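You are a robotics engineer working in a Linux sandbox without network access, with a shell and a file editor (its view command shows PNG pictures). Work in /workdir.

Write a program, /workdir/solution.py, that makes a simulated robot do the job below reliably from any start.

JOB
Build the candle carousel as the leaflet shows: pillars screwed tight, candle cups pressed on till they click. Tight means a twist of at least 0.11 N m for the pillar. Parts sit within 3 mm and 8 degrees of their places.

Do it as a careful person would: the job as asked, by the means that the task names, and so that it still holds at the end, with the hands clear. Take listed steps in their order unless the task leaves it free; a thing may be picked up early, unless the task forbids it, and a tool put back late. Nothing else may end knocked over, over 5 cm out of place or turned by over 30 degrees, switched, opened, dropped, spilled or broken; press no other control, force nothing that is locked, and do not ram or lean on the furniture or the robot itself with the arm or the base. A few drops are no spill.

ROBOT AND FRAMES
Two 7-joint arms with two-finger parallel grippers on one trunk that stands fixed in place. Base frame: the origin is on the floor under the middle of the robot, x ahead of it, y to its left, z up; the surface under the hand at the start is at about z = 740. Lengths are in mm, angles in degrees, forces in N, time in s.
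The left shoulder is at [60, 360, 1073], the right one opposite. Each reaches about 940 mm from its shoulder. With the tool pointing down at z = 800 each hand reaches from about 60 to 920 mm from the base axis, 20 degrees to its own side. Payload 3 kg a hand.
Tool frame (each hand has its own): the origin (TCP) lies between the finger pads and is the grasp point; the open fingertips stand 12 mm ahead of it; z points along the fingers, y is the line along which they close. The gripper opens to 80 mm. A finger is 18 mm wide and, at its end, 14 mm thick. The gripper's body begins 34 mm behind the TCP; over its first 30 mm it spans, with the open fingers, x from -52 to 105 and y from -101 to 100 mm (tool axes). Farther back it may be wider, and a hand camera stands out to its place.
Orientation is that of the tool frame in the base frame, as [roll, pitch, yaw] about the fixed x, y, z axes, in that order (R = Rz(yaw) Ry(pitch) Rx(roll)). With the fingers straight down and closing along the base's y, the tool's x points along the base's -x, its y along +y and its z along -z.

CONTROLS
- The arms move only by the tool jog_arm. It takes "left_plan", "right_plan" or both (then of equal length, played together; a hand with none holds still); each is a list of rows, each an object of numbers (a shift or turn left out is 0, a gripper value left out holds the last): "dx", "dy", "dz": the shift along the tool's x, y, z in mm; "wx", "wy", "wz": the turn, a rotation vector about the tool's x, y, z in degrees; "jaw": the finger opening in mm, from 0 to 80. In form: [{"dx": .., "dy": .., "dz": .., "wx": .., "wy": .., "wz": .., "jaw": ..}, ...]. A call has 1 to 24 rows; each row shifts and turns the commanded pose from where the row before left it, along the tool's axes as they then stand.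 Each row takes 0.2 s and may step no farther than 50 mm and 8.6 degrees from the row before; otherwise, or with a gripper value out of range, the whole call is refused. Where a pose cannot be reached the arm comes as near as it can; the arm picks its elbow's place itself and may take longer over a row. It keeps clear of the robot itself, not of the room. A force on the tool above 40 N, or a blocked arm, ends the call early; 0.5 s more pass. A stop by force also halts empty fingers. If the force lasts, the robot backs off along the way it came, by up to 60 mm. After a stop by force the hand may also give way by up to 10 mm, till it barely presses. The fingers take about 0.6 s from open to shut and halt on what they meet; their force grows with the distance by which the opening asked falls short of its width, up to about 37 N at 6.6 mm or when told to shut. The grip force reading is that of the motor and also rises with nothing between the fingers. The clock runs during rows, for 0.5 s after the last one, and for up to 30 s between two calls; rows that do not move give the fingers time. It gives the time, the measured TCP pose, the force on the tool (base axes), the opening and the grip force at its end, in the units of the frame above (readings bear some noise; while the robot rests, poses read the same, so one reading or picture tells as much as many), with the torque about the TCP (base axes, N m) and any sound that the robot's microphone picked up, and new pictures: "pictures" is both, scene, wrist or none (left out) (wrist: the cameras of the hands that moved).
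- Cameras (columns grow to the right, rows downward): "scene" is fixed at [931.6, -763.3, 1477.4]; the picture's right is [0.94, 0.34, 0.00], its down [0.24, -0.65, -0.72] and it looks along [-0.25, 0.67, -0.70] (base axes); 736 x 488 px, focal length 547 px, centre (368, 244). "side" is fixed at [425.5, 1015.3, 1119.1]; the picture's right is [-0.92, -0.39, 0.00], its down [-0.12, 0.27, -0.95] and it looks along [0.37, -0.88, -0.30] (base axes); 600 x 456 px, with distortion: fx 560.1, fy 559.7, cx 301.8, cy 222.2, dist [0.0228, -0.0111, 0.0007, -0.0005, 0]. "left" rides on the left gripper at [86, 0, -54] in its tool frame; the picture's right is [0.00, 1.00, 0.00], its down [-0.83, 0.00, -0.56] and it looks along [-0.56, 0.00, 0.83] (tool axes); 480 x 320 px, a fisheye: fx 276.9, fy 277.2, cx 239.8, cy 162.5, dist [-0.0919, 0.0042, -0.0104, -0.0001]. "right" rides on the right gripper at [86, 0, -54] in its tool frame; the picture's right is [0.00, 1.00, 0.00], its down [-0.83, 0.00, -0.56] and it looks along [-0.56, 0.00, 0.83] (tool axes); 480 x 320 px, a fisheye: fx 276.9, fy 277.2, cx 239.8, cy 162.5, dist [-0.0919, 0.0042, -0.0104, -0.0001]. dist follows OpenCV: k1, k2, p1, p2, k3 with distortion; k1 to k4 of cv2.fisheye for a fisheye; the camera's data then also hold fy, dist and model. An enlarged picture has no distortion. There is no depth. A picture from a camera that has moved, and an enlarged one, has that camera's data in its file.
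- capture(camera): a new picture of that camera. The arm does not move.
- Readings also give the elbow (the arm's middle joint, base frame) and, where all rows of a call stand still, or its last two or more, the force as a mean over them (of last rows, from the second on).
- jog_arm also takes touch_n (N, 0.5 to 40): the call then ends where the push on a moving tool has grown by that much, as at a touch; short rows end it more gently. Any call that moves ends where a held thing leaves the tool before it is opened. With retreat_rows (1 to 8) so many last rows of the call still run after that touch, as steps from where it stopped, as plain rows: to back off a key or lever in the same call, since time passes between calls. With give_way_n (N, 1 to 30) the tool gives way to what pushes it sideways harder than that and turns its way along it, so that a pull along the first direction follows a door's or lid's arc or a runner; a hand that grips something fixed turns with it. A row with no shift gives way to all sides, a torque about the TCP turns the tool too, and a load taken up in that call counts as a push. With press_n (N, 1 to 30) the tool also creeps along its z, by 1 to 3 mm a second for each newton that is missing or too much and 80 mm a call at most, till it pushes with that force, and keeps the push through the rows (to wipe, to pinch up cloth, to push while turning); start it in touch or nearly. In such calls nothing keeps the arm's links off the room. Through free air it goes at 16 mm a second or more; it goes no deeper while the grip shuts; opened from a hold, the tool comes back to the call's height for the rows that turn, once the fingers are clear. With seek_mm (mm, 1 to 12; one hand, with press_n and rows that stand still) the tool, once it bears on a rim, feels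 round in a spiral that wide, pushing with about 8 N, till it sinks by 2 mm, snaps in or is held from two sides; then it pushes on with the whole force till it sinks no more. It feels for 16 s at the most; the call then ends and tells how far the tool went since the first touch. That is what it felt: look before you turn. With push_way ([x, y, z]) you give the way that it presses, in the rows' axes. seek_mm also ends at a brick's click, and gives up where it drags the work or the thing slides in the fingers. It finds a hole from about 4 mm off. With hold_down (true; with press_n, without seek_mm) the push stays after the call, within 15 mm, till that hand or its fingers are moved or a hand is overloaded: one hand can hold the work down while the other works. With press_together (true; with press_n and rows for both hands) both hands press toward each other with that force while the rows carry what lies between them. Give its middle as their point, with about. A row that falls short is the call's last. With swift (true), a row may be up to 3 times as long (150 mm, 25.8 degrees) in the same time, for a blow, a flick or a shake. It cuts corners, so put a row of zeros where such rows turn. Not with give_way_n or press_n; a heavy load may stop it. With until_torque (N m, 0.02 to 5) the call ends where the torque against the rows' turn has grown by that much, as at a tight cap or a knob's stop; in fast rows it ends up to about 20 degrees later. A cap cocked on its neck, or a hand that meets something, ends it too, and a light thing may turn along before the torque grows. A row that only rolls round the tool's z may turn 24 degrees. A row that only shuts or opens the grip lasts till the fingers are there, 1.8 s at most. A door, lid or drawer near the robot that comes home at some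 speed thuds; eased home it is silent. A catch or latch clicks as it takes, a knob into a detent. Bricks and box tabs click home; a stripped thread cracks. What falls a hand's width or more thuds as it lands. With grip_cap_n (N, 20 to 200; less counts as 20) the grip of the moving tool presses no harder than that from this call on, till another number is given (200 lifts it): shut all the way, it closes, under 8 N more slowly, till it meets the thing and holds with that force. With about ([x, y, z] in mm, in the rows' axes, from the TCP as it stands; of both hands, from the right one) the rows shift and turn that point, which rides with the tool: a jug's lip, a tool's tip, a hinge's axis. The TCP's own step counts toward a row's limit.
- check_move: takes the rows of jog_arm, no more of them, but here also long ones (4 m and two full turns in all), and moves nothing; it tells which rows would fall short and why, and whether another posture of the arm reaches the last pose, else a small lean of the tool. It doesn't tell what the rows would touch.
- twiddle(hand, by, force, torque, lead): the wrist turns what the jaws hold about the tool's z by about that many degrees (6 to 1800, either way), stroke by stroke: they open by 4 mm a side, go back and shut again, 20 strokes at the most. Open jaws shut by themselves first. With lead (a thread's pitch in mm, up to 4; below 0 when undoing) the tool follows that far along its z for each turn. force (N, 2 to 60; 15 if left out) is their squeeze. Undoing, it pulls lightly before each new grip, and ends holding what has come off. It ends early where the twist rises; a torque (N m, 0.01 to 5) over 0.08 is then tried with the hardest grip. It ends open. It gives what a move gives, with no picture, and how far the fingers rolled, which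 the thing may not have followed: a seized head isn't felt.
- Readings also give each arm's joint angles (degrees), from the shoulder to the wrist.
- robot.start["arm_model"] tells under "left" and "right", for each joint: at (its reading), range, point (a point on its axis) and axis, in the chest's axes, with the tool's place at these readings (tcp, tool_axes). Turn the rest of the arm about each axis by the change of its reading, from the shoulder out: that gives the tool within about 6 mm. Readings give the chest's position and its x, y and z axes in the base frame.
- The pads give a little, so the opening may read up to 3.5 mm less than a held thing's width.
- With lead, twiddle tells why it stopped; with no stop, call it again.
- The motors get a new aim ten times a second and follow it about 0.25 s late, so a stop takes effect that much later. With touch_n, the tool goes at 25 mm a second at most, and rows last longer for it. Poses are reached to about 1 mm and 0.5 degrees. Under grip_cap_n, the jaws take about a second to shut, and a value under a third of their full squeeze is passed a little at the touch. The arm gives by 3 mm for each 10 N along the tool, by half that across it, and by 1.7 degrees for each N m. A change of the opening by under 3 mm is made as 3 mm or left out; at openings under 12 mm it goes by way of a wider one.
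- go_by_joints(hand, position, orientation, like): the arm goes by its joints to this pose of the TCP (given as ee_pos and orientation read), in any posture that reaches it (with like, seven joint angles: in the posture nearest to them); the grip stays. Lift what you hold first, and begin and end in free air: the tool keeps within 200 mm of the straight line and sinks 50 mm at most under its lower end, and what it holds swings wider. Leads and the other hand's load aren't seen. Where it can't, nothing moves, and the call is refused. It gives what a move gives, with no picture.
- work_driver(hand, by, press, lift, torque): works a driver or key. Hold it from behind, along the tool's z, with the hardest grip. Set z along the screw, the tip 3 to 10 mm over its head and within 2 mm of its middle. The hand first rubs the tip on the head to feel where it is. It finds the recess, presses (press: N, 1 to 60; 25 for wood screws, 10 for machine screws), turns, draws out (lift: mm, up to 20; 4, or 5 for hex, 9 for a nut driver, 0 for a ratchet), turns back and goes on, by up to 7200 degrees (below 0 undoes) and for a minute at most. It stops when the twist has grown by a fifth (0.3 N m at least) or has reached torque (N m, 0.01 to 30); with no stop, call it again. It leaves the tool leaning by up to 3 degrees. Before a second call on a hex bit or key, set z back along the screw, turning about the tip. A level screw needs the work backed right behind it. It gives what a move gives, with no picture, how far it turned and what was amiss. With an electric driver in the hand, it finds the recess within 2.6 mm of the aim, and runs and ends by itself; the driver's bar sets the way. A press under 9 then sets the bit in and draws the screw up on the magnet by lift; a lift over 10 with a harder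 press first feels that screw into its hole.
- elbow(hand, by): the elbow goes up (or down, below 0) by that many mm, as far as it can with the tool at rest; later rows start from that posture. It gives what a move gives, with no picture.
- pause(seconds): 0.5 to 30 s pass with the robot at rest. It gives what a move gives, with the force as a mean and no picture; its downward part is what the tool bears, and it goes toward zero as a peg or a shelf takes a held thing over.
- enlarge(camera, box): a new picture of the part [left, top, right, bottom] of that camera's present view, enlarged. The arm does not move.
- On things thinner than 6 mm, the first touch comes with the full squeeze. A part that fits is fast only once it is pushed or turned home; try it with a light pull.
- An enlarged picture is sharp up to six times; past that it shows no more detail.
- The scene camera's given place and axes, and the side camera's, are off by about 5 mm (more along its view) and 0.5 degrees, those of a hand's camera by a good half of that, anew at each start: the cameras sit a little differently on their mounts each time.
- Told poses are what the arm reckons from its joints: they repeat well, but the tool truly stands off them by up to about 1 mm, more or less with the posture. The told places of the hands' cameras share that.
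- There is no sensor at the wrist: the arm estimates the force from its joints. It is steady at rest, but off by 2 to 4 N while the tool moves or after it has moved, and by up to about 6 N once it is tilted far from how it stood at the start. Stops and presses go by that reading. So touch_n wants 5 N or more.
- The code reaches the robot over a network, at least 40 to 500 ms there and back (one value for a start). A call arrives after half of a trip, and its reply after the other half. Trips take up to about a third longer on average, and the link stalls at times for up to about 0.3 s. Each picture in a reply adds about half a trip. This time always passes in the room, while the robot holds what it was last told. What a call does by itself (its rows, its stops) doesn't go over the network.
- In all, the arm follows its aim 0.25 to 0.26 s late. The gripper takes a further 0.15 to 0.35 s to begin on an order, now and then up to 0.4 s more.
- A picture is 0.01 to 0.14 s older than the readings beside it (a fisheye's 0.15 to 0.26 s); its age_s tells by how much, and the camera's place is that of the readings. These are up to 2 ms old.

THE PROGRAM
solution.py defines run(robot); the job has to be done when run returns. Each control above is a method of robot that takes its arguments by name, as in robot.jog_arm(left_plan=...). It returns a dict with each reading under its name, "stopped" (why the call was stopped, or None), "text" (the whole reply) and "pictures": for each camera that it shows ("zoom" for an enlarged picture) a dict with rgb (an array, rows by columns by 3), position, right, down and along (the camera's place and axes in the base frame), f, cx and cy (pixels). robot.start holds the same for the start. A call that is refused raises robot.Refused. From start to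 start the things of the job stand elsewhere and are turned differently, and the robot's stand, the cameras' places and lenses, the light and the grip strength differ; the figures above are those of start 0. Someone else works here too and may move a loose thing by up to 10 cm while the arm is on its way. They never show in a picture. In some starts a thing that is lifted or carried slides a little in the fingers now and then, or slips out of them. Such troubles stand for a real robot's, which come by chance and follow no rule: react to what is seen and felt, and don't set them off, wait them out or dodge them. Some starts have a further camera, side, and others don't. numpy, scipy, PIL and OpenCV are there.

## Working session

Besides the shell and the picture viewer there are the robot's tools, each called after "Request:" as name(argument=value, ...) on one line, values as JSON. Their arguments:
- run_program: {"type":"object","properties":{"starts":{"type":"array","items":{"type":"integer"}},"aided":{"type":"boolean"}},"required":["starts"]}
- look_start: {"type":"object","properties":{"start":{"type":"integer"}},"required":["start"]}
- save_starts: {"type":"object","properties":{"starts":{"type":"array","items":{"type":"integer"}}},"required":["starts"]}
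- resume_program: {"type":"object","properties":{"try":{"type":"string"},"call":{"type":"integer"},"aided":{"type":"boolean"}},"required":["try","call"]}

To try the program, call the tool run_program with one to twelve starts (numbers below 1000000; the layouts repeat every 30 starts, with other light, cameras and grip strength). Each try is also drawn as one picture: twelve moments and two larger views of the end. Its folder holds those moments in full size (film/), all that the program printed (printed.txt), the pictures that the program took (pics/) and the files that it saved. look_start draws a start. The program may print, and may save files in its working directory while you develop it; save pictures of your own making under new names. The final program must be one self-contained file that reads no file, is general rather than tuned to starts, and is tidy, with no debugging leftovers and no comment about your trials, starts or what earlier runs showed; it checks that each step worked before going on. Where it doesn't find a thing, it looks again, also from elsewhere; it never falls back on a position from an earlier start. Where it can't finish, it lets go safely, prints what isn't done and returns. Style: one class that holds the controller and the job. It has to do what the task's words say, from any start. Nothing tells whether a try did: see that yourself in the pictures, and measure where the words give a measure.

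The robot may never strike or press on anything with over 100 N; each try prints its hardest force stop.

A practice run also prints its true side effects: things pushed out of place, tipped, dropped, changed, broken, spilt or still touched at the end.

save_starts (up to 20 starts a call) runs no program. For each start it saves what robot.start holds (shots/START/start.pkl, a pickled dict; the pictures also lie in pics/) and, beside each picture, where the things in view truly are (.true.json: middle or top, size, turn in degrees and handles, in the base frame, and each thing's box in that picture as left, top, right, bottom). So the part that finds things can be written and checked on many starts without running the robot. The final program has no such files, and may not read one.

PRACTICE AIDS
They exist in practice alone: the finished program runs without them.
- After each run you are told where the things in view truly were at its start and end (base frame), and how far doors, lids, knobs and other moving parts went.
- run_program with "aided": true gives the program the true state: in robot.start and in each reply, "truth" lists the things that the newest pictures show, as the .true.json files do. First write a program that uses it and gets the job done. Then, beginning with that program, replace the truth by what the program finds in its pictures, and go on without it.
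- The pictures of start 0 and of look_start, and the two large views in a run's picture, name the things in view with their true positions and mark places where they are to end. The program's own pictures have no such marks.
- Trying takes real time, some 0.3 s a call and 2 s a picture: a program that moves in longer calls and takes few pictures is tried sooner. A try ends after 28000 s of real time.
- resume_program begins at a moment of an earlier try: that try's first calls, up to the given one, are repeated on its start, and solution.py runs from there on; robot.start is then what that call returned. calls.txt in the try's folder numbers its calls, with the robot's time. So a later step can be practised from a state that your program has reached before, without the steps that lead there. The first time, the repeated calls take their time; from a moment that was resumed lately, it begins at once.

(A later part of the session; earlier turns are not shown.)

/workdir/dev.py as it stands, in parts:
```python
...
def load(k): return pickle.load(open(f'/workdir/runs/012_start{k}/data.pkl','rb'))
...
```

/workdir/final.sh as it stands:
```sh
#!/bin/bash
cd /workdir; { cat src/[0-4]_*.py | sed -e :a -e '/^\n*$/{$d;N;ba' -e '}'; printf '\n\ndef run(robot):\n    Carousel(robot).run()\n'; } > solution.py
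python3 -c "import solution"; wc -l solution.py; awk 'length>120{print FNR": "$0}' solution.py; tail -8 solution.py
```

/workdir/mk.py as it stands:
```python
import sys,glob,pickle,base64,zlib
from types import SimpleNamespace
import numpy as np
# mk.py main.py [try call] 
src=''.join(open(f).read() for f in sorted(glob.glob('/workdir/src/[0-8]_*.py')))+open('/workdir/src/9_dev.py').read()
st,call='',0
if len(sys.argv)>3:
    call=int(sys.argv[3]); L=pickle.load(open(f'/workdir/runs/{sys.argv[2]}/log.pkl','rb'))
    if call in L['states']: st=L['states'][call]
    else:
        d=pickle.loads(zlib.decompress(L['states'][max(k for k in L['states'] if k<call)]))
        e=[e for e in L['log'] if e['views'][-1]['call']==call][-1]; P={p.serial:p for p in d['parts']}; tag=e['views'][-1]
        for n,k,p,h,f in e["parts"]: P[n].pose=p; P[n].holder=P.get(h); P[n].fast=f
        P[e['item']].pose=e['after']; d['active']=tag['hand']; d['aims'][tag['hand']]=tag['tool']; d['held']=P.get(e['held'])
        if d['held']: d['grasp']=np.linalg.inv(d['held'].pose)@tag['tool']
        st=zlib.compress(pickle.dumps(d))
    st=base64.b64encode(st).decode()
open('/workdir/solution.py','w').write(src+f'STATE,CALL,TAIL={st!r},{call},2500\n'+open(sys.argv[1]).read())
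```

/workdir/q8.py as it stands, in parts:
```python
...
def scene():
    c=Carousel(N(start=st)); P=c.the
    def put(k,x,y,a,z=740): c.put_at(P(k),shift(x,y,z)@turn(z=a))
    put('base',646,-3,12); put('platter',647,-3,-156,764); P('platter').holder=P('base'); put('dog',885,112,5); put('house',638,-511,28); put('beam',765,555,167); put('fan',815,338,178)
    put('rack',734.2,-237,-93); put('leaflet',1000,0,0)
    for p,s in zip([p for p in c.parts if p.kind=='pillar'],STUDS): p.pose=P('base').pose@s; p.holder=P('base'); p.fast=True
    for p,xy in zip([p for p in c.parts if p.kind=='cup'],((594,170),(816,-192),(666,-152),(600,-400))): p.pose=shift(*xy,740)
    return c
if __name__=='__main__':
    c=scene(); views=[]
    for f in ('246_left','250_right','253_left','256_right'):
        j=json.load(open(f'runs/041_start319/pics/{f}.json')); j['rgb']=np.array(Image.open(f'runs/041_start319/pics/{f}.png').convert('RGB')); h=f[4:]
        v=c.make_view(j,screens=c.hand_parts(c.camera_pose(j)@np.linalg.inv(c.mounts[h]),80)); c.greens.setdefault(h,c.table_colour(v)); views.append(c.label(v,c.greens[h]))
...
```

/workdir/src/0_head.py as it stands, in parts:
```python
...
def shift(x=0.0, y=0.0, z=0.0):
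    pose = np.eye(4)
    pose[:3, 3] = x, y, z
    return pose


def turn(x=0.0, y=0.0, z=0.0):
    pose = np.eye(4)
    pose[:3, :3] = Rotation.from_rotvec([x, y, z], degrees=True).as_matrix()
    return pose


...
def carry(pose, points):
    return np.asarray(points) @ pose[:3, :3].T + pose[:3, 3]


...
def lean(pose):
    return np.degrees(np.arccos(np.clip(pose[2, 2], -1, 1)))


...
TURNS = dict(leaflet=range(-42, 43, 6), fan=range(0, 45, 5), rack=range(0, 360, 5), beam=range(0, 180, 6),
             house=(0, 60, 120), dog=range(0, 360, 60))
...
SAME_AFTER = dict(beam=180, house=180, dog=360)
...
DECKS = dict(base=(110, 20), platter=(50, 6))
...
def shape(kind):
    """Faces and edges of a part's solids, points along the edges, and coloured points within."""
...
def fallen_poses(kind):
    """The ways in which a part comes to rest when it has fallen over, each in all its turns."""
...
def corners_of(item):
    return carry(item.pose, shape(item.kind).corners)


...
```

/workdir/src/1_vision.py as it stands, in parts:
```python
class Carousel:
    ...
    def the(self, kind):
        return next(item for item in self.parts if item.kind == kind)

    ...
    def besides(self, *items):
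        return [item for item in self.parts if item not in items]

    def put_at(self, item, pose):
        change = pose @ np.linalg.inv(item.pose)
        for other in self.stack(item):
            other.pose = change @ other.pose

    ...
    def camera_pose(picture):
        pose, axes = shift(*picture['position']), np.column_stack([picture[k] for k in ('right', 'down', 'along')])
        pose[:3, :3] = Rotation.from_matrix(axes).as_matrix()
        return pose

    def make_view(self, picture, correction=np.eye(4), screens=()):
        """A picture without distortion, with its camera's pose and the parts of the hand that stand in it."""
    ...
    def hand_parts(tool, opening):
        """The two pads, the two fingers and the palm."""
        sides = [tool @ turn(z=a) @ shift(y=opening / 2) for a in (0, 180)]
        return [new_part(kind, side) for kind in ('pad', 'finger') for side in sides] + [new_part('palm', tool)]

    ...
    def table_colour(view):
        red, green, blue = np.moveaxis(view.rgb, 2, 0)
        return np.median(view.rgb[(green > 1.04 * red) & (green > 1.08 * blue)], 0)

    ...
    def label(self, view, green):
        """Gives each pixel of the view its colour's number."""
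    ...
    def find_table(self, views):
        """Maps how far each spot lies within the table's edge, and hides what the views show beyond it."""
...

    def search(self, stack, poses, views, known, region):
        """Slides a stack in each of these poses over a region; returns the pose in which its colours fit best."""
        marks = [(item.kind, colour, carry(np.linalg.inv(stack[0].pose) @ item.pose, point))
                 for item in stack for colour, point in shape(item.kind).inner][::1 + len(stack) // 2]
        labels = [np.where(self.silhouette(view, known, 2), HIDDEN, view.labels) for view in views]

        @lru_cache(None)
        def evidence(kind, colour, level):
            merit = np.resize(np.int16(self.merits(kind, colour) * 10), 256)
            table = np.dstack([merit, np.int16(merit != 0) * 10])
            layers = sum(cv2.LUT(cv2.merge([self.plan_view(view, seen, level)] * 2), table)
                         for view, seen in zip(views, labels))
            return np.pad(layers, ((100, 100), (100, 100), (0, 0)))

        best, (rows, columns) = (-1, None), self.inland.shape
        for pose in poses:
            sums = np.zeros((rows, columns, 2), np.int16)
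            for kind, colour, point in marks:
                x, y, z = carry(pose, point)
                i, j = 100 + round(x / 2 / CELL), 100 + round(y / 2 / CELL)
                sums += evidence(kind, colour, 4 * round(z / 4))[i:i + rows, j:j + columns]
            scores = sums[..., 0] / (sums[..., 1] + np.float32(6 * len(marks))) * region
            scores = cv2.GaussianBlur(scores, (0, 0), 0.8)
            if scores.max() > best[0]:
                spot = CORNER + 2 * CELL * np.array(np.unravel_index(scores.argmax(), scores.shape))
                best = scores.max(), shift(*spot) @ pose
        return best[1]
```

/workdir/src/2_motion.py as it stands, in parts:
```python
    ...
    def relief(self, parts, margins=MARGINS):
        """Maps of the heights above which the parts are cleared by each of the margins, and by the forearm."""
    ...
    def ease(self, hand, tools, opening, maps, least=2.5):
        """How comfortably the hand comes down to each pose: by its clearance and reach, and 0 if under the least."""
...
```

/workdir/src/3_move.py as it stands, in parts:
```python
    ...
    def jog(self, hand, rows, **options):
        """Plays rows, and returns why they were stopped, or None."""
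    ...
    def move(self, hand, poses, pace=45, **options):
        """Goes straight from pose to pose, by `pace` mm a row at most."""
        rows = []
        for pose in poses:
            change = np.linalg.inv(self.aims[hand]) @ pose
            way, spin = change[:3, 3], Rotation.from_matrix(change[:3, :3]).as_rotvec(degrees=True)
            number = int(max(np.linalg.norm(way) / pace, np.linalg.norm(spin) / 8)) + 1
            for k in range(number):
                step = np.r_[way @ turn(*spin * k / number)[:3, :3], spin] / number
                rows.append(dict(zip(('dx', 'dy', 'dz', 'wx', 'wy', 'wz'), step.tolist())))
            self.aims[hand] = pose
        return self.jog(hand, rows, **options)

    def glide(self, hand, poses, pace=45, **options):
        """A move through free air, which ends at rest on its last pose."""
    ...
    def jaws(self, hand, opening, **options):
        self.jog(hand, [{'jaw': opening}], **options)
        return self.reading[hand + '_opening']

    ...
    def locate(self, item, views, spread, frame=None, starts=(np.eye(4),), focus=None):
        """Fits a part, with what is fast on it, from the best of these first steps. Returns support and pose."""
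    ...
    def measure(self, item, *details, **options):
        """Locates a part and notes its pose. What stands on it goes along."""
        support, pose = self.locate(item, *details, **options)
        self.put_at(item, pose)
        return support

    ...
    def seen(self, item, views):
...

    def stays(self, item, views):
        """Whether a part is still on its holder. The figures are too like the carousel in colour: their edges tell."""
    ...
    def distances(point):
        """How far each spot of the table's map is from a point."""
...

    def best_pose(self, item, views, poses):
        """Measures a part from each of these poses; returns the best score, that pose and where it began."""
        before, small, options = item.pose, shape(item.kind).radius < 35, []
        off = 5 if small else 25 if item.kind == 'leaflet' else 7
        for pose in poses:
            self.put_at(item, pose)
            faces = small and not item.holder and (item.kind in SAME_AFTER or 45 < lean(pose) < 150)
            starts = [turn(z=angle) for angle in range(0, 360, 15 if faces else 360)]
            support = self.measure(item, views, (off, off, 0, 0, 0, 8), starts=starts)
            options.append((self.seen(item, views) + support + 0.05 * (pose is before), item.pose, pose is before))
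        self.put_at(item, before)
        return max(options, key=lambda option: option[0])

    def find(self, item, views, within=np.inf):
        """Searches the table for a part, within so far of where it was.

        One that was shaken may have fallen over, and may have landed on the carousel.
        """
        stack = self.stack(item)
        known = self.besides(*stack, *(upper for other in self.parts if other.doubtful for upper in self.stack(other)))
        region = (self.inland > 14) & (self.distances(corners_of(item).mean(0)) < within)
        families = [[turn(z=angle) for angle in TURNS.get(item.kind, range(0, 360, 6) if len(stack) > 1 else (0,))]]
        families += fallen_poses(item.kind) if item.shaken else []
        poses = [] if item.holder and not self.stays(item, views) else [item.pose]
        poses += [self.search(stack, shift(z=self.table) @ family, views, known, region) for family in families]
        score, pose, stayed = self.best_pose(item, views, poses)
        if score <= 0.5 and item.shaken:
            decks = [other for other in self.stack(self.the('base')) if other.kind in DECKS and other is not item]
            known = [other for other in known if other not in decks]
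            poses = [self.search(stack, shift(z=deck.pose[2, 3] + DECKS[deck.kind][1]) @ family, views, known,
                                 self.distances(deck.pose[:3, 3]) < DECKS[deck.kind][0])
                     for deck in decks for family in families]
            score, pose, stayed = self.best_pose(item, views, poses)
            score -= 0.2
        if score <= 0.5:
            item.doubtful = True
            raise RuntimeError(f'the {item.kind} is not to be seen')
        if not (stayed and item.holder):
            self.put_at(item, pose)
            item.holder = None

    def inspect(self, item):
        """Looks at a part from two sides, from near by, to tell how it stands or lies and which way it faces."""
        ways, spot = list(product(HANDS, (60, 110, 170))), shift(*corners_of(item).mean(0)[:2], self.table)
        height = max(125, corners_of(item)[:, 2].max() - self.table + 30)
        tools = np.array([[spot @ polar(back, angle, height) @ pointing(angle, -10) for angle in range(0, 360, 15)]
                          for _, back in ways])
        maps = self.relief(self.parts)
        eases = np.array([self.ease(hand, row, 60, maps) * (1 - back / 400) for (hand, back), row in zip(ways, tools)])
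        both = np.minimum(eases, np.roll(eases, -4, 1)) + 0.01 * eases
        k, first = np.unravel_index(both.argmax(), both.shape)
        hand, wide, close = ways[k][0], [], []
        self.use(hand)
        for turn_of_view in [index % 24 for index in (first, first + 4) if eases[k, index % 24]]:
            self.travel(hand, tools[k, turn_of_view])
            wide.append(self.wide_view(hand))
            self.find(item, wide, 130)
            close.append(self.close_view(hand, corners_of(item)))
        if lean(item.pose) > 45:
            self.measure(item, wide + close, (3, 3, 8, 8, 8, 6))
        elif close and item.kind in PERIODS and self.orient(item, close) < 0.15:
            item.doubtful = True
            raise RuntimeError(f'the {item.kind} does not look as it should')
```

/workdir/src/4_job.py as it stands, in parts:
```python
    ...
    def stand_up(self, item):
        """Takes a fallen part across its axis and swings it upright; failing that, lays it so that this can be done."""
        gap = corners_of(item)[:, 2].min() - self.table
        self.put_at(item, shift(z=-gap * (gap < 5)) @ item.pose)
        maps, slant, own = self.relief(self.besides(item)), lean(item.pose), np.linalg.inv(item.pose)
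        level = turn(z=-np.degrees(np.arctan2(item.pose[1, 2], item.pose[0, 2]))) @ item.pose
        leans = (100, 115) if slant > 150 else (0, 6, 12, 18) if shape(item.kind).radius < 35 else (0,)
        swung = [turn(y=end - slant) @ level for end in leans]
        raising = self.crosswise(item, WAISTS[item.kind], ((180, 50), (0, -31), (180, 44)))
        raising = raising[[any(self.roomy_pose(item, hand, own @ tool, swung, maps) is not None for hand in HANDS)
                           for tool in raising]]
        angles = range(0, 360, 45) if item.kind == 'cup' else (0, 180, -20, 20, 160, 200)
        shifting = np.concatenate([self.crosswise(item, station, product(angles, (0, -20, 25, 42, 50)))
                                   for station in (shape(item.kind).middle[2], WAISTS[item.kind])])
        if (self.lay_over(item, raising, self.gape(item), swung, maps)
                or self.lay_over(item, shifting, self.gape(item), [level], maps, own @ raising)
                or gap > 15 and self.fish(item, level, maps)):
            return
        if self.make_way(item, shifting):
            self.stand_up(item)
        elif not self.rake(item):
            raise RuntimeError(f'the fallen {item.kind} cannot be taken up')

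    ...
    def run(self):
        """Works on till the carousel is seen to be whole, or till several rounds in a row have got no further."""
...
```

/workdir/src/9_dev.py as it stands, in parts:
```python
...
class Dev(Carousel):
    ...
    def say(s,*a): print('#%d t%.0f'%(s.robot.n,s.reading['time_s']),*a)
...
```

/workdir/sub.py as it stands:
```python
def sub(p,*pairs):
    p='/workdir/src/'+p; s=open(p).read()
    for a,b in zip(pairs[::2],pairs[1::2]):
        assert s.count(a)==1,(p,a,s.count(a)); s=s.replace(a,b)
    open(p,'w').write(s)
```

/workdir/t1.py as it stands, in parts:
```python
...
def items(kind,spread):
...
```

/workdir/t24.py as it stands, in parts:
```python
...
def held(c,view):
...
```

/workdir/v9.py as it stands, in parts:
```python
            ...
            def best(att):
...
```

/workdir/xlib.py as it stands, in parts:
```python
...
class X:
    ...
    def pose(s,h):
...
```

View /workdir/pics/q9.png

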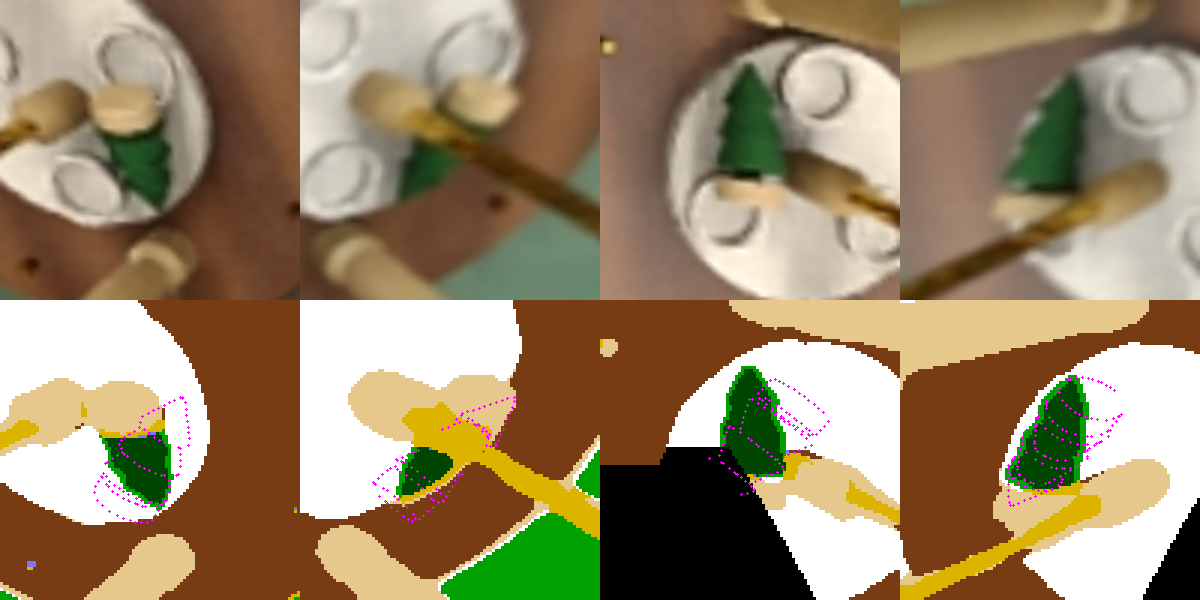

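```bash
cd /workdir; python3 - <<'E'
from sub import sub
sub('1_vision.py','''    def search(self, stack, poses, views, known, region):
        """Slides a stack in each of these poses over a region; returns the pose in which its colours fit best."""
        marks = [(item.kind, colour, carry(np.linalg.inv(stack[0].pose) @ item.pose, point))
                 for item in stack for colour, point in shape(item.kind).inner][::1 + len(stack) // 2]
''','''    def search(self, stack, floor, poses, views, known, region):
        """Slides a stack in each of these poses over a region of a floor; returns the pose where its colours fit best."""
        marks = [(item.kind, colour, carry(np.linalg.inv(stack[0].pose) @ item.pose, point))
                 for item in stack for colour, point in shape(item.kind).inner
                 if colour != 'table' or floor == self.table][::1 + len(stack) // 2]
''',
'''        for pose in poses:
            sums = np.zeros(''','''        for pose in shift(z=floor) @ poses:
            sums = np.zeros(''')
sub('3_move.py','''self.search(stack, shift(z=self.table) @ family, views, known, region)''','''self.search(stack, self.table, family, views, known, region)''',
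'''self.search(stack, shift(z=deck.pose[2, 3] + DECKS[deck.kind][1]) @ family, views, known,''','''self.search(stack, deck.pose[2, 3] + DECKS[deck.kind][1], family, views, known,''')
E
grep -n "search" src/9_dev.py; ./final.sh | head -3; python3 q9.py; python3 q8.py; cat src/9_dev.py | cut -c1-220
```

```text
1670 solution.py
553:         """Slides a stack in each of these poses over a region of a floor; returns the pose where its colours fit best."""
                self.park(hand)
the tree is not to be seen
0.33668308677299774 0.1656976855078409 [np.float64(0.17), np.float64(0.0), np.float64(0.0), np.float64(0.0)] [1175.   220.4  750.8] 95.0
0.40307171975329914 0.25 [np.float64(0.17), np.float64(0.08), np.float64(0.26), np.float64(0.31)] [661.9  28.2 780.8] 95.0
score 0.34 [1175.   220.4  750.8] 95.0
score 0.40 [661.9  28.2 780.8] 95.0


import pickle, time, traceback, base64, zlib
KIND={'carousel base':'base','carousel platter':'platter','dog figure':'dog','doghouse figure':'house','fir tree figure':'tree','crossbeam':'beam','fan wheel':'fan','red candle':'candle','pillar':'pillar','candle cup':'c
class Proxy:
    def __init__(s,r,n): s.r=r; s.n=n; s.start=r.start; s.Refused=r.Refused; s.truth=r.start.get('truth',[]); s.last=None
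    def __getattr__(s,name):
        f=getattr(s.r,name)
        def g(**kw):
            s.n+=1; r=f(**kw); s.last=r
            if r.get('truth') and name in('capture','enlarge'): s.truth=r['truth']
            if name=='twiddle': print('   #%d'%s.n,'twiddle',r[kw['hand']+'_ee_pos'],r['text'][r['text'].find('fingers rolled'):][:300].replace('\n',' '))
            if name=='jog_arm':
                h='left' if 'left_plan' in kw else 'right'; o={k:v for k,v in kw.items() if 'plan' not in k and k!='push_way'}
                extra=[l for l in r['text'].split('\n') if any(w in l for w in('sound','click','heard','since','thud','crack','left the','slid','short'))]
                if r['stopped'] or 'press_n' in kw or extra: print('   #%d'%s.n,h,o,r[h+'_ee_pos'],'F',r[h+'_wrist_force'],'Mz',r[h+'_moment'][2],'w',r[h+'_opening'],(r['stopped'] or '')[:110].replace('stopped in ','').r
            return r
        return g
def fmt(T): return '(%.1f %.1f %.1f | %.1f l%.1f)'%(*T[:3,3],heading(T),lean(T))
class Dev(Carousel):
    log=[]; states={}
    def say(s,*a): print('#%d t%.0f'%(s.robot.n,s.reading['time_s']),*a)
    def view_from(s,hand,pic):
        v=super().view_from(hand,pic); v.tag=dict(call=s.robot.n,hand=hand,tool=s.tool(hand),opening=s.reading[hand+'_opening'],corr=s.corrections[hand],zoom=pic.get('model')!='fisheye',green=s.greens.get(hand)); return 
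    def err(s,item,T):
        L=[t for t in s.robot.truth if KIND.get(t['name'])==item.kind]; e=''
        if L:
            m=(T@shift(2*(item.kind=='dog'),0,shape(item.kind).middle[2]))[:3,3]
            t=min(L,key=lambda t:np.linalg.norm(t['centre']-m)); d=m-t['centre']
            if np.hypot(*d[:2])<40: e='err %.1f %.1f %.1f'%tuple(d)+(' yaw %.1f'%wrap(heading(T)-t['yaw'],PERIODS.get(item.kind,180)) if item.kind in(*PERIODS,'beam') else '')
        return e
    def locate(s,item,views,spread,frame=None,starts=(np.eye(4),),focus=None):
        before=item.pose; snap=[(p.serial,p.kind,p.pose,p.holder and p.holder.serial,p.fast) for p in s.parts]
        q,T=super().locate(item,views,spread,frame,starts,focus)
        s.log.append(dict(views=[v.tag for v in views],parts=snap,item=item.serial,held=s.held and s.held.serial,after=T,q=q,spread=spread,frame=frame,truth=s.robot.truth,focus=bool(focus)))
        s.say('  fit',item.kind,'held' if item is s.held else '','Z' if views[0].tag['zoom'] else 'W','F' if focus else '','q%.2f'%q,fmt(T),'d',np.round((T-before)[:3,3],1),s.err(item,T))
        try:
            v=views[-1]; im=(255*(v.rgb/255.)**.7).astype(np.uint8); P,n=s.outline(v,[new_part(item.kind,T)],s.besides(item)); uv=s.project(v,P)
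            for u,w in uv: im[int(round(w)),int(round(u))]=(0,255,255)
            if not v.tag['zoom'] and len(uv): a0=np.maximum(uv.min(0)-25,0).astype(int);b0=(uv.max(0)+25).astype(int); im=im[a0[1]:b0[1],a0[0]:b0[0]]
            cv2.imwrite('ov_%04d_%s.jpg'%(v.tag['call'],item.kind),im[...,::-1],[1,90])
        except Exception as x: pass
        return q,T
    def measure_held(s,view,slides=True):
        b=s.held.pose; super().measure_held(view,slides); s.say('  HELD',s.held.kind,fmt(s.held.pose),'d',np.round((s.held.pose-b)[:3,3],1),s.err(s.held,s.held.pose))
    def press(s,hand,force,rows,**o):
        r=super().press(hand,force,rows,**o)
        if s.held and getattr(s,'goal',None) is not None: s.say('  PROUD',s.held.kind,force,np.round((s.held.pose-s.goal)[[2,0,1],3],1))
        return r
    def sight_ring(s,goal,view):
        b=s.held.pose; r=super().sight_ring(goal,view); F=turn(z=heading(s.tool(s.active)))[:3,:3]
        s.say('  RING moved',np.round((r-goal)[:3,3]@F,1),'foot moved',np.round((s.held.pose-b)[:3,3]@F,1))
        try:
            im=(255*(view.rgb/255.)**.7).astype(np.uint8); P,n=s.outline(view,[s.held,new_part('ring',r)],[])
            for u,w in s.project(view,P): im[int(round(w)),int(round(u))]=(0,255,255)
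            cv2.imwrite('ov_%04d_ring.jpg'%view.tag['call'],im[...,::-1],[1,90])
        except Exception as x: pass
        return r
    def spot_studs(s,base,view,within):
        T=super().spot_studs(base,view,within); s.say('  STUDS',fmt(T),s.err(base,T)); return T
    def foot_tint(s,view):
        r=super().foot_tint(view); s.say('  tint %.2f'%r); return r
    def pick(s,item,plan,rise=30):
        t=item.pose@plan.grasp; s.say('PICK',item.kind,plan.hand,'score %.1f az %.0f tilt %.0f'%(getattr(plan,'score',0),heading(t),np.degrees(np.arcsin(t[2,0]))),fmt(item.pose)); super().pick(item,plan,rise); s.say('  o
    def touch_down(s,goal):
        s.goal=goal; e=np.round((s.held.pose-goal)[:2,3],1); super().touch_down(goal); t=s.tool(s.active); s.say('  touch %.1f'%(s.held.pose-goal)[2,3],'off',e,np.round((s.held.pose-goal)[:2,3],1),'az %.0f'%heading(t))
    def glide(s,hand,poses,*a,**k):
        n=s.robot.n
        try: return super().glide(hand,poses,*a,**k)
        finally:
            e=(s.tool(hand)-poses[-1])[:3,3]
            if np.linalg.norm(e)>1.5 or (s.robot.n>n+1 and len(poses)<3): s.say('  glide calls',s.robot.n-n,'err',np.round(e,1),s.reading[hand+'_joint angles'])
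    def release(s,holder=None):
        s.say('  release',s.held.kind,fmt(s.held.pose)); super().release(holder)
    def snapshot(s,what):
        d={k:v for k,v in s.__dict__.items() if k not in('robot','reading','seats')}
        d['lenses']={h:dict(l,rgb=np.zeros(l['rgb'].shape,np.uint8)) for h,l in s.lenses.items()}
        s.states[s.robot.n]=zlib.compress(pickle.dumps(d)); s.say('=====',what,'cpu %.0f'%time.process_time())
        pickle.dump(dict(log=s.log,states=s.states),open('log.pkl','wb'))
    def mount(s,kind,*a): s.snapshot(kind); return super().mount(kind,*a)
    def draw_base_near(s): s.snapshot('base'); return super().draw_base_near()
    def work(s):
        s.snapshot('work')
        if s.reading['time_s']>LIMIT: raise SystemExit
        try: return super().work()
        except Exception as e:
            s.say('!!!!!',e if type(e) is RuntimeError else traceback.format_exc()[-900:]); s.snapshot('mishap')
            s.mishaps=getattr(s,'mishaps',0)+1
            if s.mishaps>MISHAPS: raise SystemExit
            raise
    def let_go(s):
        try: return super().let_go()
        except Exception as e: s.say('!!!!! let_go',e if type(e) is RuntimeError else traceback.format_exc()[-900:]); raise
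    def find(s,item,views,*a):
        super().find(item,views,*a); s.say('FOUND',item.kind,fmt(item.pose),'seen %.2f'%s.seen(item,views),s.err(item,item.pose))
    def gather(s): s.snapshot('gather'); return super().gather()
LIMIT,MISHAPS=3200,9
def run(robot):
    if STATE:
        c=Dev.__new__(Dev); c.__dict__.update(pickle.loads(zlib.decompress(base64.b64decode(STATE)))); c.robot=Proxy(robot,CALL); c.reading=dict(robot.start); c.mishaps=0; [p.__dict__.setdefault('shaken',False) for p in 
    else: c=Dev(Proxy(robot,0))
    try: main(c)
    except BaseException: print(traceback.format_exc()[-900:])
    c.snapshot('end')
    print(' '*TAIL)Traceback (most recent call last):
  File "/workdir/q8.py", line 23, in <module>
    c.best_pose=bp; t0=time.time(); c.find(t,views); print(time.time()-t0)
                                    ~~~~~~^^^^^^^^^
  File "/workdir/solution.py", line 933, in find
    raise RuntimeError(f'the {item.kind} is not to be seen')
RuntimeError: the tree is not to be seen
```

View /workdir/pics/q9.png

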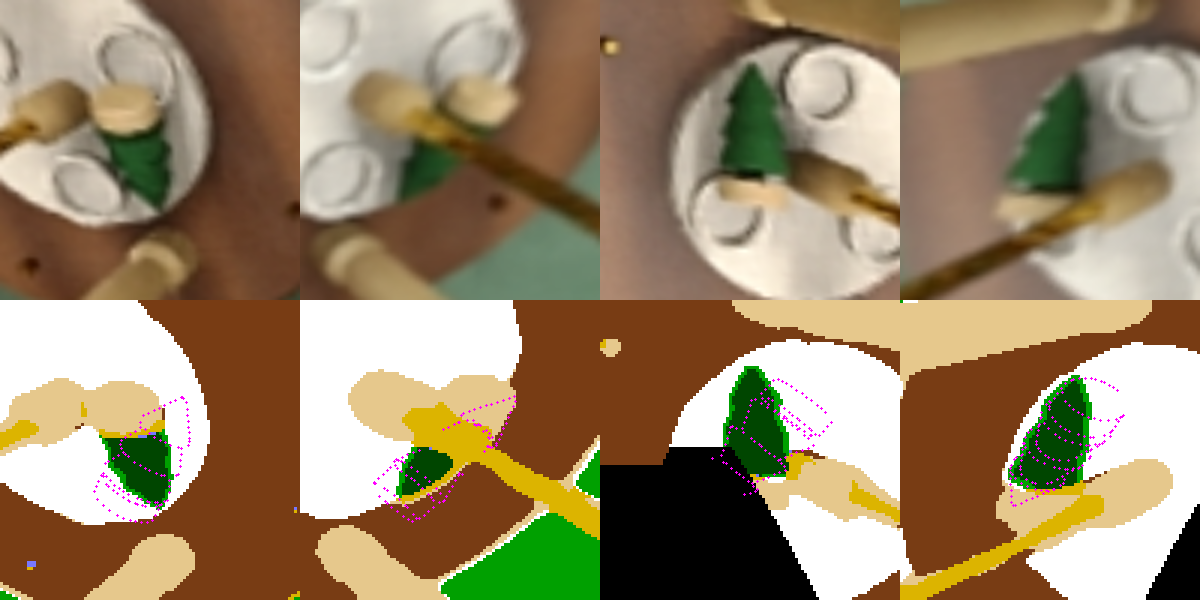

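```bash
cd /workdir; cat > q10.py <<'E'
from q8 import *
c=scene(); views=[]
for f in ('246_left','250_right','253_left','256_right'):
    j=json.load(open(f'runs/041_start319/pics/{f}.json')); j['rgb']=np.array(Image.open(f'runs/041_start319/pics/{f}.png').convert('RGB')); h=f[4:]
    v=c.make_view(j,screens=c.hand_parts(c.camera_pose(j)@np.linalg.inv(c.mounts[h]),80)); c.greens.setdefault(h,c.table_colour(v)); views.append(c.label(v,c.greens[h]))
c.find_table(views); t=c.the('tree'); t.pose=shift(568,-201,740); t.shaken=t.doubtful=True
ob=c.best_pose
def d(p): return '%s dir %.0f lean %.0f'%(carry(p,shape('tree').middle).round(1),np.degrees(np.arctan2(p[1,2],p[0,2])),lean(p))
def bp(item,views,poses):
    b=item.pose
    for p in poses:
        item.pose=p; s0=c.seen(item,views)
        q,T=c.locate(item,views,(5,5,0,0,0,8)); item.pose=T; s1=c.seen(item,views); item.pose=p
        q2,T2=c.locate(item,views,(5,5,5,6,6,8)); item.pose=T2; s2=c.seen(item,views)
        print(d(p),'seen %.2f'%s0,'| q %.2f seen %.2f'%(q,s1),d(T),'| q %.2f seen %.2f'%(q2,s2),d(T2))
    item.pose=b
    return ob(item,views,poses)
c.best_pose=bp
try: c.find(t,views)
except Exception as e: print(e)
E
python3 q10.py; tail -30 runs/041_start319/printed.txt | cut -c1-200
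```

```text
[ 568. -201.  766.] dir 0 lean 0 seen -0.90 | q 0.02 seen -0.90 [ 568. -201.  766.] dir 0 lean 0 | q 0.03 seen -0.90 [ 568. -201.  766.] dir 0 lean 0
[885. 111. 766.] dir 0 lean 0 seen -0.12 | q 0.19 seen -0.18 [883.  110.3 766. ] dir 0 lean 0 | q 0.14 seen -0.19 [887.  113.5 762.6] dir -95 lean 1
[1176.   219.   750.8] dir 60 lean 95 seen 0.10 | q 0.05 seen 0.10 [1176.   219.   750.8] dir 60 lean 95 | q 0.05 seen 0.10 [1176.   219.   750.8] dir 60 lean 95
[648.   0. 786.] dir 0 lean 0 seen 0.08 | q 0.10 seen 0.06 [ 6.446e+02 -5.000e-01  7.860e+02] dir 0 lean 0 | q 0.14 seen 0.00 [644.3  -4.4 790.7] dir 142 lean 3
[663.   18.  770.8] dir 45 lean 95 seen 0.36 | q 0.09 seen 0.37 [662.   18.5 770.8] dir 43 lean 95 | q 0.09 seen 0.34 [662.5  16.6 775.7] dir 43 lean 94
[648.   0. 796.] dir 0 lean 0 seen 0.11 | q 0.12 seen 0.06 [645.5  -3.4 796. ] dir 0 lean 0 | q 0.15 seen 0.03 [645.1  -2.8 794.1] dir 143 lean 3
[663.   27.  780.8] dir 0 lean 95 seen 0.58 | q 0.15 seen 0.53 [664.   23.2 780.8] dir -5 lean 95 | q 0.15 seen 0.57 [663.6  24.9 781.6] dir -4 lean 98
the tree is not to be seen
Looking again, because the left hand was stopped on its way: stopped in row 2 (left hand): the held thing left the tool; the commanded pose is now the measured one.
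Looking again, because the tree is not to be seen.
Looking again, because the tree is not to be seen.
Looking again, because the tree is not to be seen.
Looking again, because the tree is not to be seen.
Looking again, because the tree is not to be seen.
Looking again, because the tree is not to be seen.
Looking again, because the tree is not to be seen.
Looking again, because the tree is not to be seen.
Looking again, because the tree is not to be seen.
Looking again, because the tree is not to be seen.
Looking again, because the tree is not to be seen.
Looking again, because the tree is not to be seen.
Not done: place a tree, place a house, place a dog, place a cup, place a cup, place a cup, place a cup, place a beam, place a fan.
```

```bash
cd /workdir; python3 - <<'E'
from sub import sub
import re
s=open('src/3_move.py').read()
a=s.index('    def best_pose('); b=s.index('    def inspect(')
s=s[:a]+'''    def best_pose(self, item, views, poses):
        """Measures a part from each of these poses; returns the best score, its pose, and whether that is the old one."""
        before, small, options = item.pose, shape(item.kind).radius < 35, [(0, None, False)]
        off = 5 if small else 25 if item.kind == 'leaflet' else 7
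        for pose in poses:
            lying = small and not item.holder and 45 < lean(pose) < 150
            for step in (15, 360) if lying else (15 if small and not item.holder and item.kind in SAME_AFTER else 360,):
                self.put_at(item, pose)
                starts = [turn(z=angle) for angle in range(0, 360, step)]
                support = self.measure(item, views, (off, off, 0, 0, 0, 8), starts=starts)
                options.append((self.seen(item, views) + support + 0.05 * (pose is before), item.pose, pose is before))
        self.put_at(item, before)
        return max(options, key=lambda option: option[0])

    def find(self, item, views, within=np.inf):
        """Searches the table for a part, within so far of where it was.

        One that was shaken may have fallen over, and may have landed on the carousel.
        """
        stack, near = self.stack(item), self.distances(corners_of(item).mean(0)) < within
        known = self.besides(*stack, *(upper for other in self.parts if other.doubtful for upper in self.stack(other)))
        families = [[turn(z=angle) for angle in TURNS.get(item.kind, range(0, 360, 6) if len(stack) > 1 else (0,))]]
        families += fallen_poses(item.kind) if item.shaken else []
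        poses = [item.pose] if (self.stays(item, views) if item.holder else not self.on_deck(item)) else []
        poses += [self.search(stack, self.table, family, views, known, near & (self.inland > 14)) for family in families]
        score, pose, stayed = self.best_pose(item, views, poses)
        if score <= 0.5 and item.shaken:
            decks = [other for other in self.stack(self.the('base')) if other.kind in DECKS and other is not item]
            known, poses = [other for other in known if other not in decks], [item.pose] * self.on_deck(item)
            for deck, family in product(decks, families):
                radius, height = DECKS[deck.kind]
                region = self.distances(deck.pose[:3, 3]) < radius
                poses.append(self.search(stack, deck.pose[2, 3] + height, family, views, known, region))
            score, pose, stayed = self.best_pose(item, views, poses)
        if score <= 0.5:
            item.doubtful = True
            raise RuntimeError(f'the {item.kind} is not to be seen')
        if not (stayed and item.holder):
            self.put_at(item, pose)
            item.holder = None

    def on_deck(self, item):
        """Whether a part is thought to lie loose on the carousel."""
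        return bool(not item.holder and corners_of(item)[:, 2].min() > self.table + 13)

'''+s[b:]
open('src/3_move.py','w').write(s)
sub('1_vision.py','''returns the pose where its colours fit best.''','''returns where its colours fit best.''')
sub('4_job.py','or gap > 15 and self.fish','or self.on_deck(item) and self.fish')
E
./final.sh | head -5; python3 q8.py
```

```text
1674 solution.py
898:         """Measures a part from each of these poses; returns the best score, its pose, and whether that is the old one."""
921:         poses += [self.search(stack, self.table, family, views, known, near & (self.inland > 14)) for family in families]
                self.park(hand)
        undone = [f'place a {kind}' for kind, _, _ in self.empty_seats()]
score 0.34 [1175.   220.4  750.8] 95.0
score 0.68 [664.   23.2 780.8] 95.0
14.944764852523804Traceback (most recent call last):
  File "/workdir/q8.py", line 30, in <module>
    t0=time.time(); c.surveys=k; c.stand_up(t); print(time.time()-t0)
                                 ~~~~~~~~~~^^^
  File "/workdir/solution.py", line 1115, in stand_up
    raising = raising[[any(self.roomy_pose(item, hand, own @ tool, swung, maps) is not None for hand in HANDS)
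                       ~~~^^^^^^^^^^^^^^^^^^^^^^^^^^^^^^^^^^^^^^^^^^^^^^^^^^^^^^^^^^^^^^^^^^^^^^^^^^^^^^^^^^^^
  File "/workdir/solution.py", line 1115, in <genexpr>
    raising = raising[[any(self.roomy_pose(item, hand, own @ tool, swung, maps) is not None for hand in HANDS)
                           ~~~~~~~~~~~~~~~^^^^^^^^^^^^^^^^^^^^^^^^^^^^^^^^^^^^^
  File "/workdir/solution.py", line 1019, in roomy_pose
    for spot in self.free_spots(item, [hand], min(shape(item.kind).radius, 25)):
                ~~~~~~~~~~~~~~~^^^^^^^^^^^^^^^^^^^^^^^^^^^^^^^^^^^^^^^^^^^^^^^^
  File "/workdir/solution.py", line 1002, in free_spots
    room = np.minimum(room, self.distances(pose[:3, 3]) - 165)
                                           ~~~~^^^^^^^
TypeError: 'NoneType' object is not subscriptable
```

```bash
cd /workdir; sed -i "s/^    return c$/    c.site=P('base').pose; return c/" q8.py; python3 q8.py
```

```text
score 0.34 [1175.   220.4  750.8] 95.0
score 0.68 [664.   23.2 780.8] 95.0
15.187279224395752
slide 46.51373076424443
4.223711013793945
pick left 56 91.44976105275248 -35.00000000000001 [636.  27. 795.]
set
2.2283437252044678
```

```bash
cd /workdir; python3 - <<'E'
from sub import sub
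sub('3_move.py','''returns the best score, its pose, and whether that is the old one.''','''returns the best score and pose, and whether it stayed put.''',
'''        poses += [self.search(stack, self.table, family, views, known, near & (self.inland > 14)) for family in families]''','''        poses += [self.search(stack, self.table, family, views, known, region) for family in families]''',
'''        stack, near = self.stack(item), self.distances(corners_of(item).mean(0)) < within''','''        stack, region = self.stack(item), (self.inland > 14) & (self.distances(corners_of(item).mean(0)) < within)''')
import pickle
plan={1:[('tree',18,0),('cup',20,0)],2:[('house',-15,12),('candle',0,18)],4:[('dog',14,14),('tree',-5,-20)],7:[('cup',-25,10),('house',20,-5)],9:[('candle',-16,0),('dog',-14,-8)],13:[('tree',0,22),('dog',0,-18)],16:[('house',0,18),('cup',0,-22)],19:[('pillar',12,12),('candle',15,-10)]}
G={}
for n,p in plan.items():
    st=pickle.load(open(f'shots/{n}/start.pkl','rb')); G[tuple(st['left_ee_pos'][:2])]=p
open('m_deck.py','w').write('G=%r\n'%G+'''
TODO,WANT=[],[]
_line_up=Dev.line_up; _seats=Dev.empty_seats
def line_up(s,holder,seat):
    if TODO and s.held.kind==TODO[0][0]:
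        k,x,y=TODO.pop(0); h=s.active; s.say('INJECT',k)
        a=s.aims[h]; maps=s.relief(s.besides(s.held))
        for f in (1,-1,0.6,-0.6,0.3):
            g=shift(f*x,f*y)@a
            if s.ease(h,g[None],s.opened,maps,0).any(): break
        s.glide(h,[g],8,touch_n=9); s.jaws(h,s.opened); s.jog(h,[{}]*4); s.jaws(h,0)
        raise RuntimeError('the held thing left the tool')
    return _line_up(s,holder,seat)
def seats(s):
    L=[e for e in _seats(s) if e[0] in('pillar','platter',*WANT)]
    cups=[e for e in L if e[0]=='cup']
    if 'candle' in WANT or 'cup' in WANT:
        n=len([e for e in _seats(s) if e[0]=='cup'])
        L=[e for e in _seats(s) if e[0] in('pillar','platter',*WANT) and e[0]!='cup' or e[0]=='cup' and n>3]
    order=['pillar','platter']+(['cup']*('candle' in WANT and 'cup' not in WANT))+WANT
    return sorted(L,key=lambda e:order.index(e[0]))
Dev.line_up,Dev.empty_seats=line_up,seats
_survey=Dev.survey
def survey(s):
    try: _survey(s)
    finally: s.say('TRUE',[(t['name'][-9:],t['centre'],t['tilt']) for t in s.robot.truth if t['tilt']>5 or t['name'][-6:] in('figure','le cup') and t['centre'][2]>768])
Dev.survey=survey
MISHAPS=7
def main(c):
    p=c.robot.start['left_ee_pos']; TODO.extend(G[min(G,key=lambda q:np.hypot(q[0]-p[0],q[1]-p[1]))]); WANT.extend(k for k,_,_ in TODO if k!='pillar')
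    c.say('PLAN',TODO); c.run()
''')
print(G)
E
python3 mk.py m_deck.py; python3 -c "import solution"; cat m_full.py sm.sh p.sh
```

```text
{(663.2, 134.8): [('tree', 18, 0), ('cup', 20, 0)], (537.5, 120.1): [('house', -15, 12), ('candle', 0, 18)], (583.4, 39.4): [('dog', 14, 14), ('tree', -5, -20)], (632.7, 120.8): [('cup', -25, 10), ('house', 20, -5)], (480.1, 72.7): [('candle', -16, 0), ('dog', -14, -8)], (631.6, 132.8): [('tree', 0, 22), ('dog', 0, -18)], (649.7, 211.9): [('house', 0, 18), ('cup', 0, -22)], (518.1, 187.4): [('pillar', 12, 12), ('candle', 15, -10)]}
def main(c):
    c.run()
#!/bin/bash
# sm.sh runs... : compact summary
for r in "$@"; do python3 - $r <<'P'
import sys,re
r=sys.argv[1]; out=[]; 
for l in open(f'/workdir/runs/{r}/printed.txt'):
    m=re.search(r'#(\d+) t(\d+) ===== (\w+)',l)
    if m and m[3] not in('mishap',): out.append(' %s@%s'%(m[3][:4],m[1]))
    elif 'PICK' in l: w=l.split(); out.append(' [%s %s%s]'%(w[3][:3],w[4][0],w[10]))
    elif ' touch ' in l and 'off' in l and 'touch_n' not in l: out.append(' t%s'%l.split()[3])
    elif 'tint' in l: out.append('(%s)'%l.split()[-1][1:])
    elif 'twiddle' in l: out.append(' w%s%s'%(re.search(r'rolled: (-?\d+)',l)[1],'!' if 'twist' in l else ''))
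    elif 'snap' in l or 'click' in l: out.append('*')
    elif '!!!!!' in l: out.append('\n   !!'+l.strip()[:150]+'\n   ')
    elif 'HELD' in l:
        m=re.search(r'l([\d.]+)\) d \[(.*?)\]',l); d=[float(x) for x in m[2].split()]
        if abs(d[2])>2.5 or float(m[1])>3 and max(map(abs,d))>2.5: out.append(' SLID(%s l%s dz%.0f)'%(l.split()[0],m[1],d[2]))
    elif l.startswith(('Not done','The carousel')): out.append('\n   '+l.strip())
print(r,''.join(out))
P
done
#!/bin/bash
# p.sh run from_call to_call [grep -v pattern]
awk -v a=$2 -v b=$3 '{ if (match($0,/#[0-9]+/)) n=substr($0,RSTART+1,RLENGTH-1)+0; if (n>=a && n<=b) print }' runs/$1/printed.txt | grep -v '^ *$' | sed -e 's/the force on the tool changed by as much as was.*/TOUCH/; s/ (right hand)//; s/ (left hand)//; s/  */ /g; s/ \[\]$//' | grep -v -e "${4:-zzzz}" | cut -c1-${W:-190}
```

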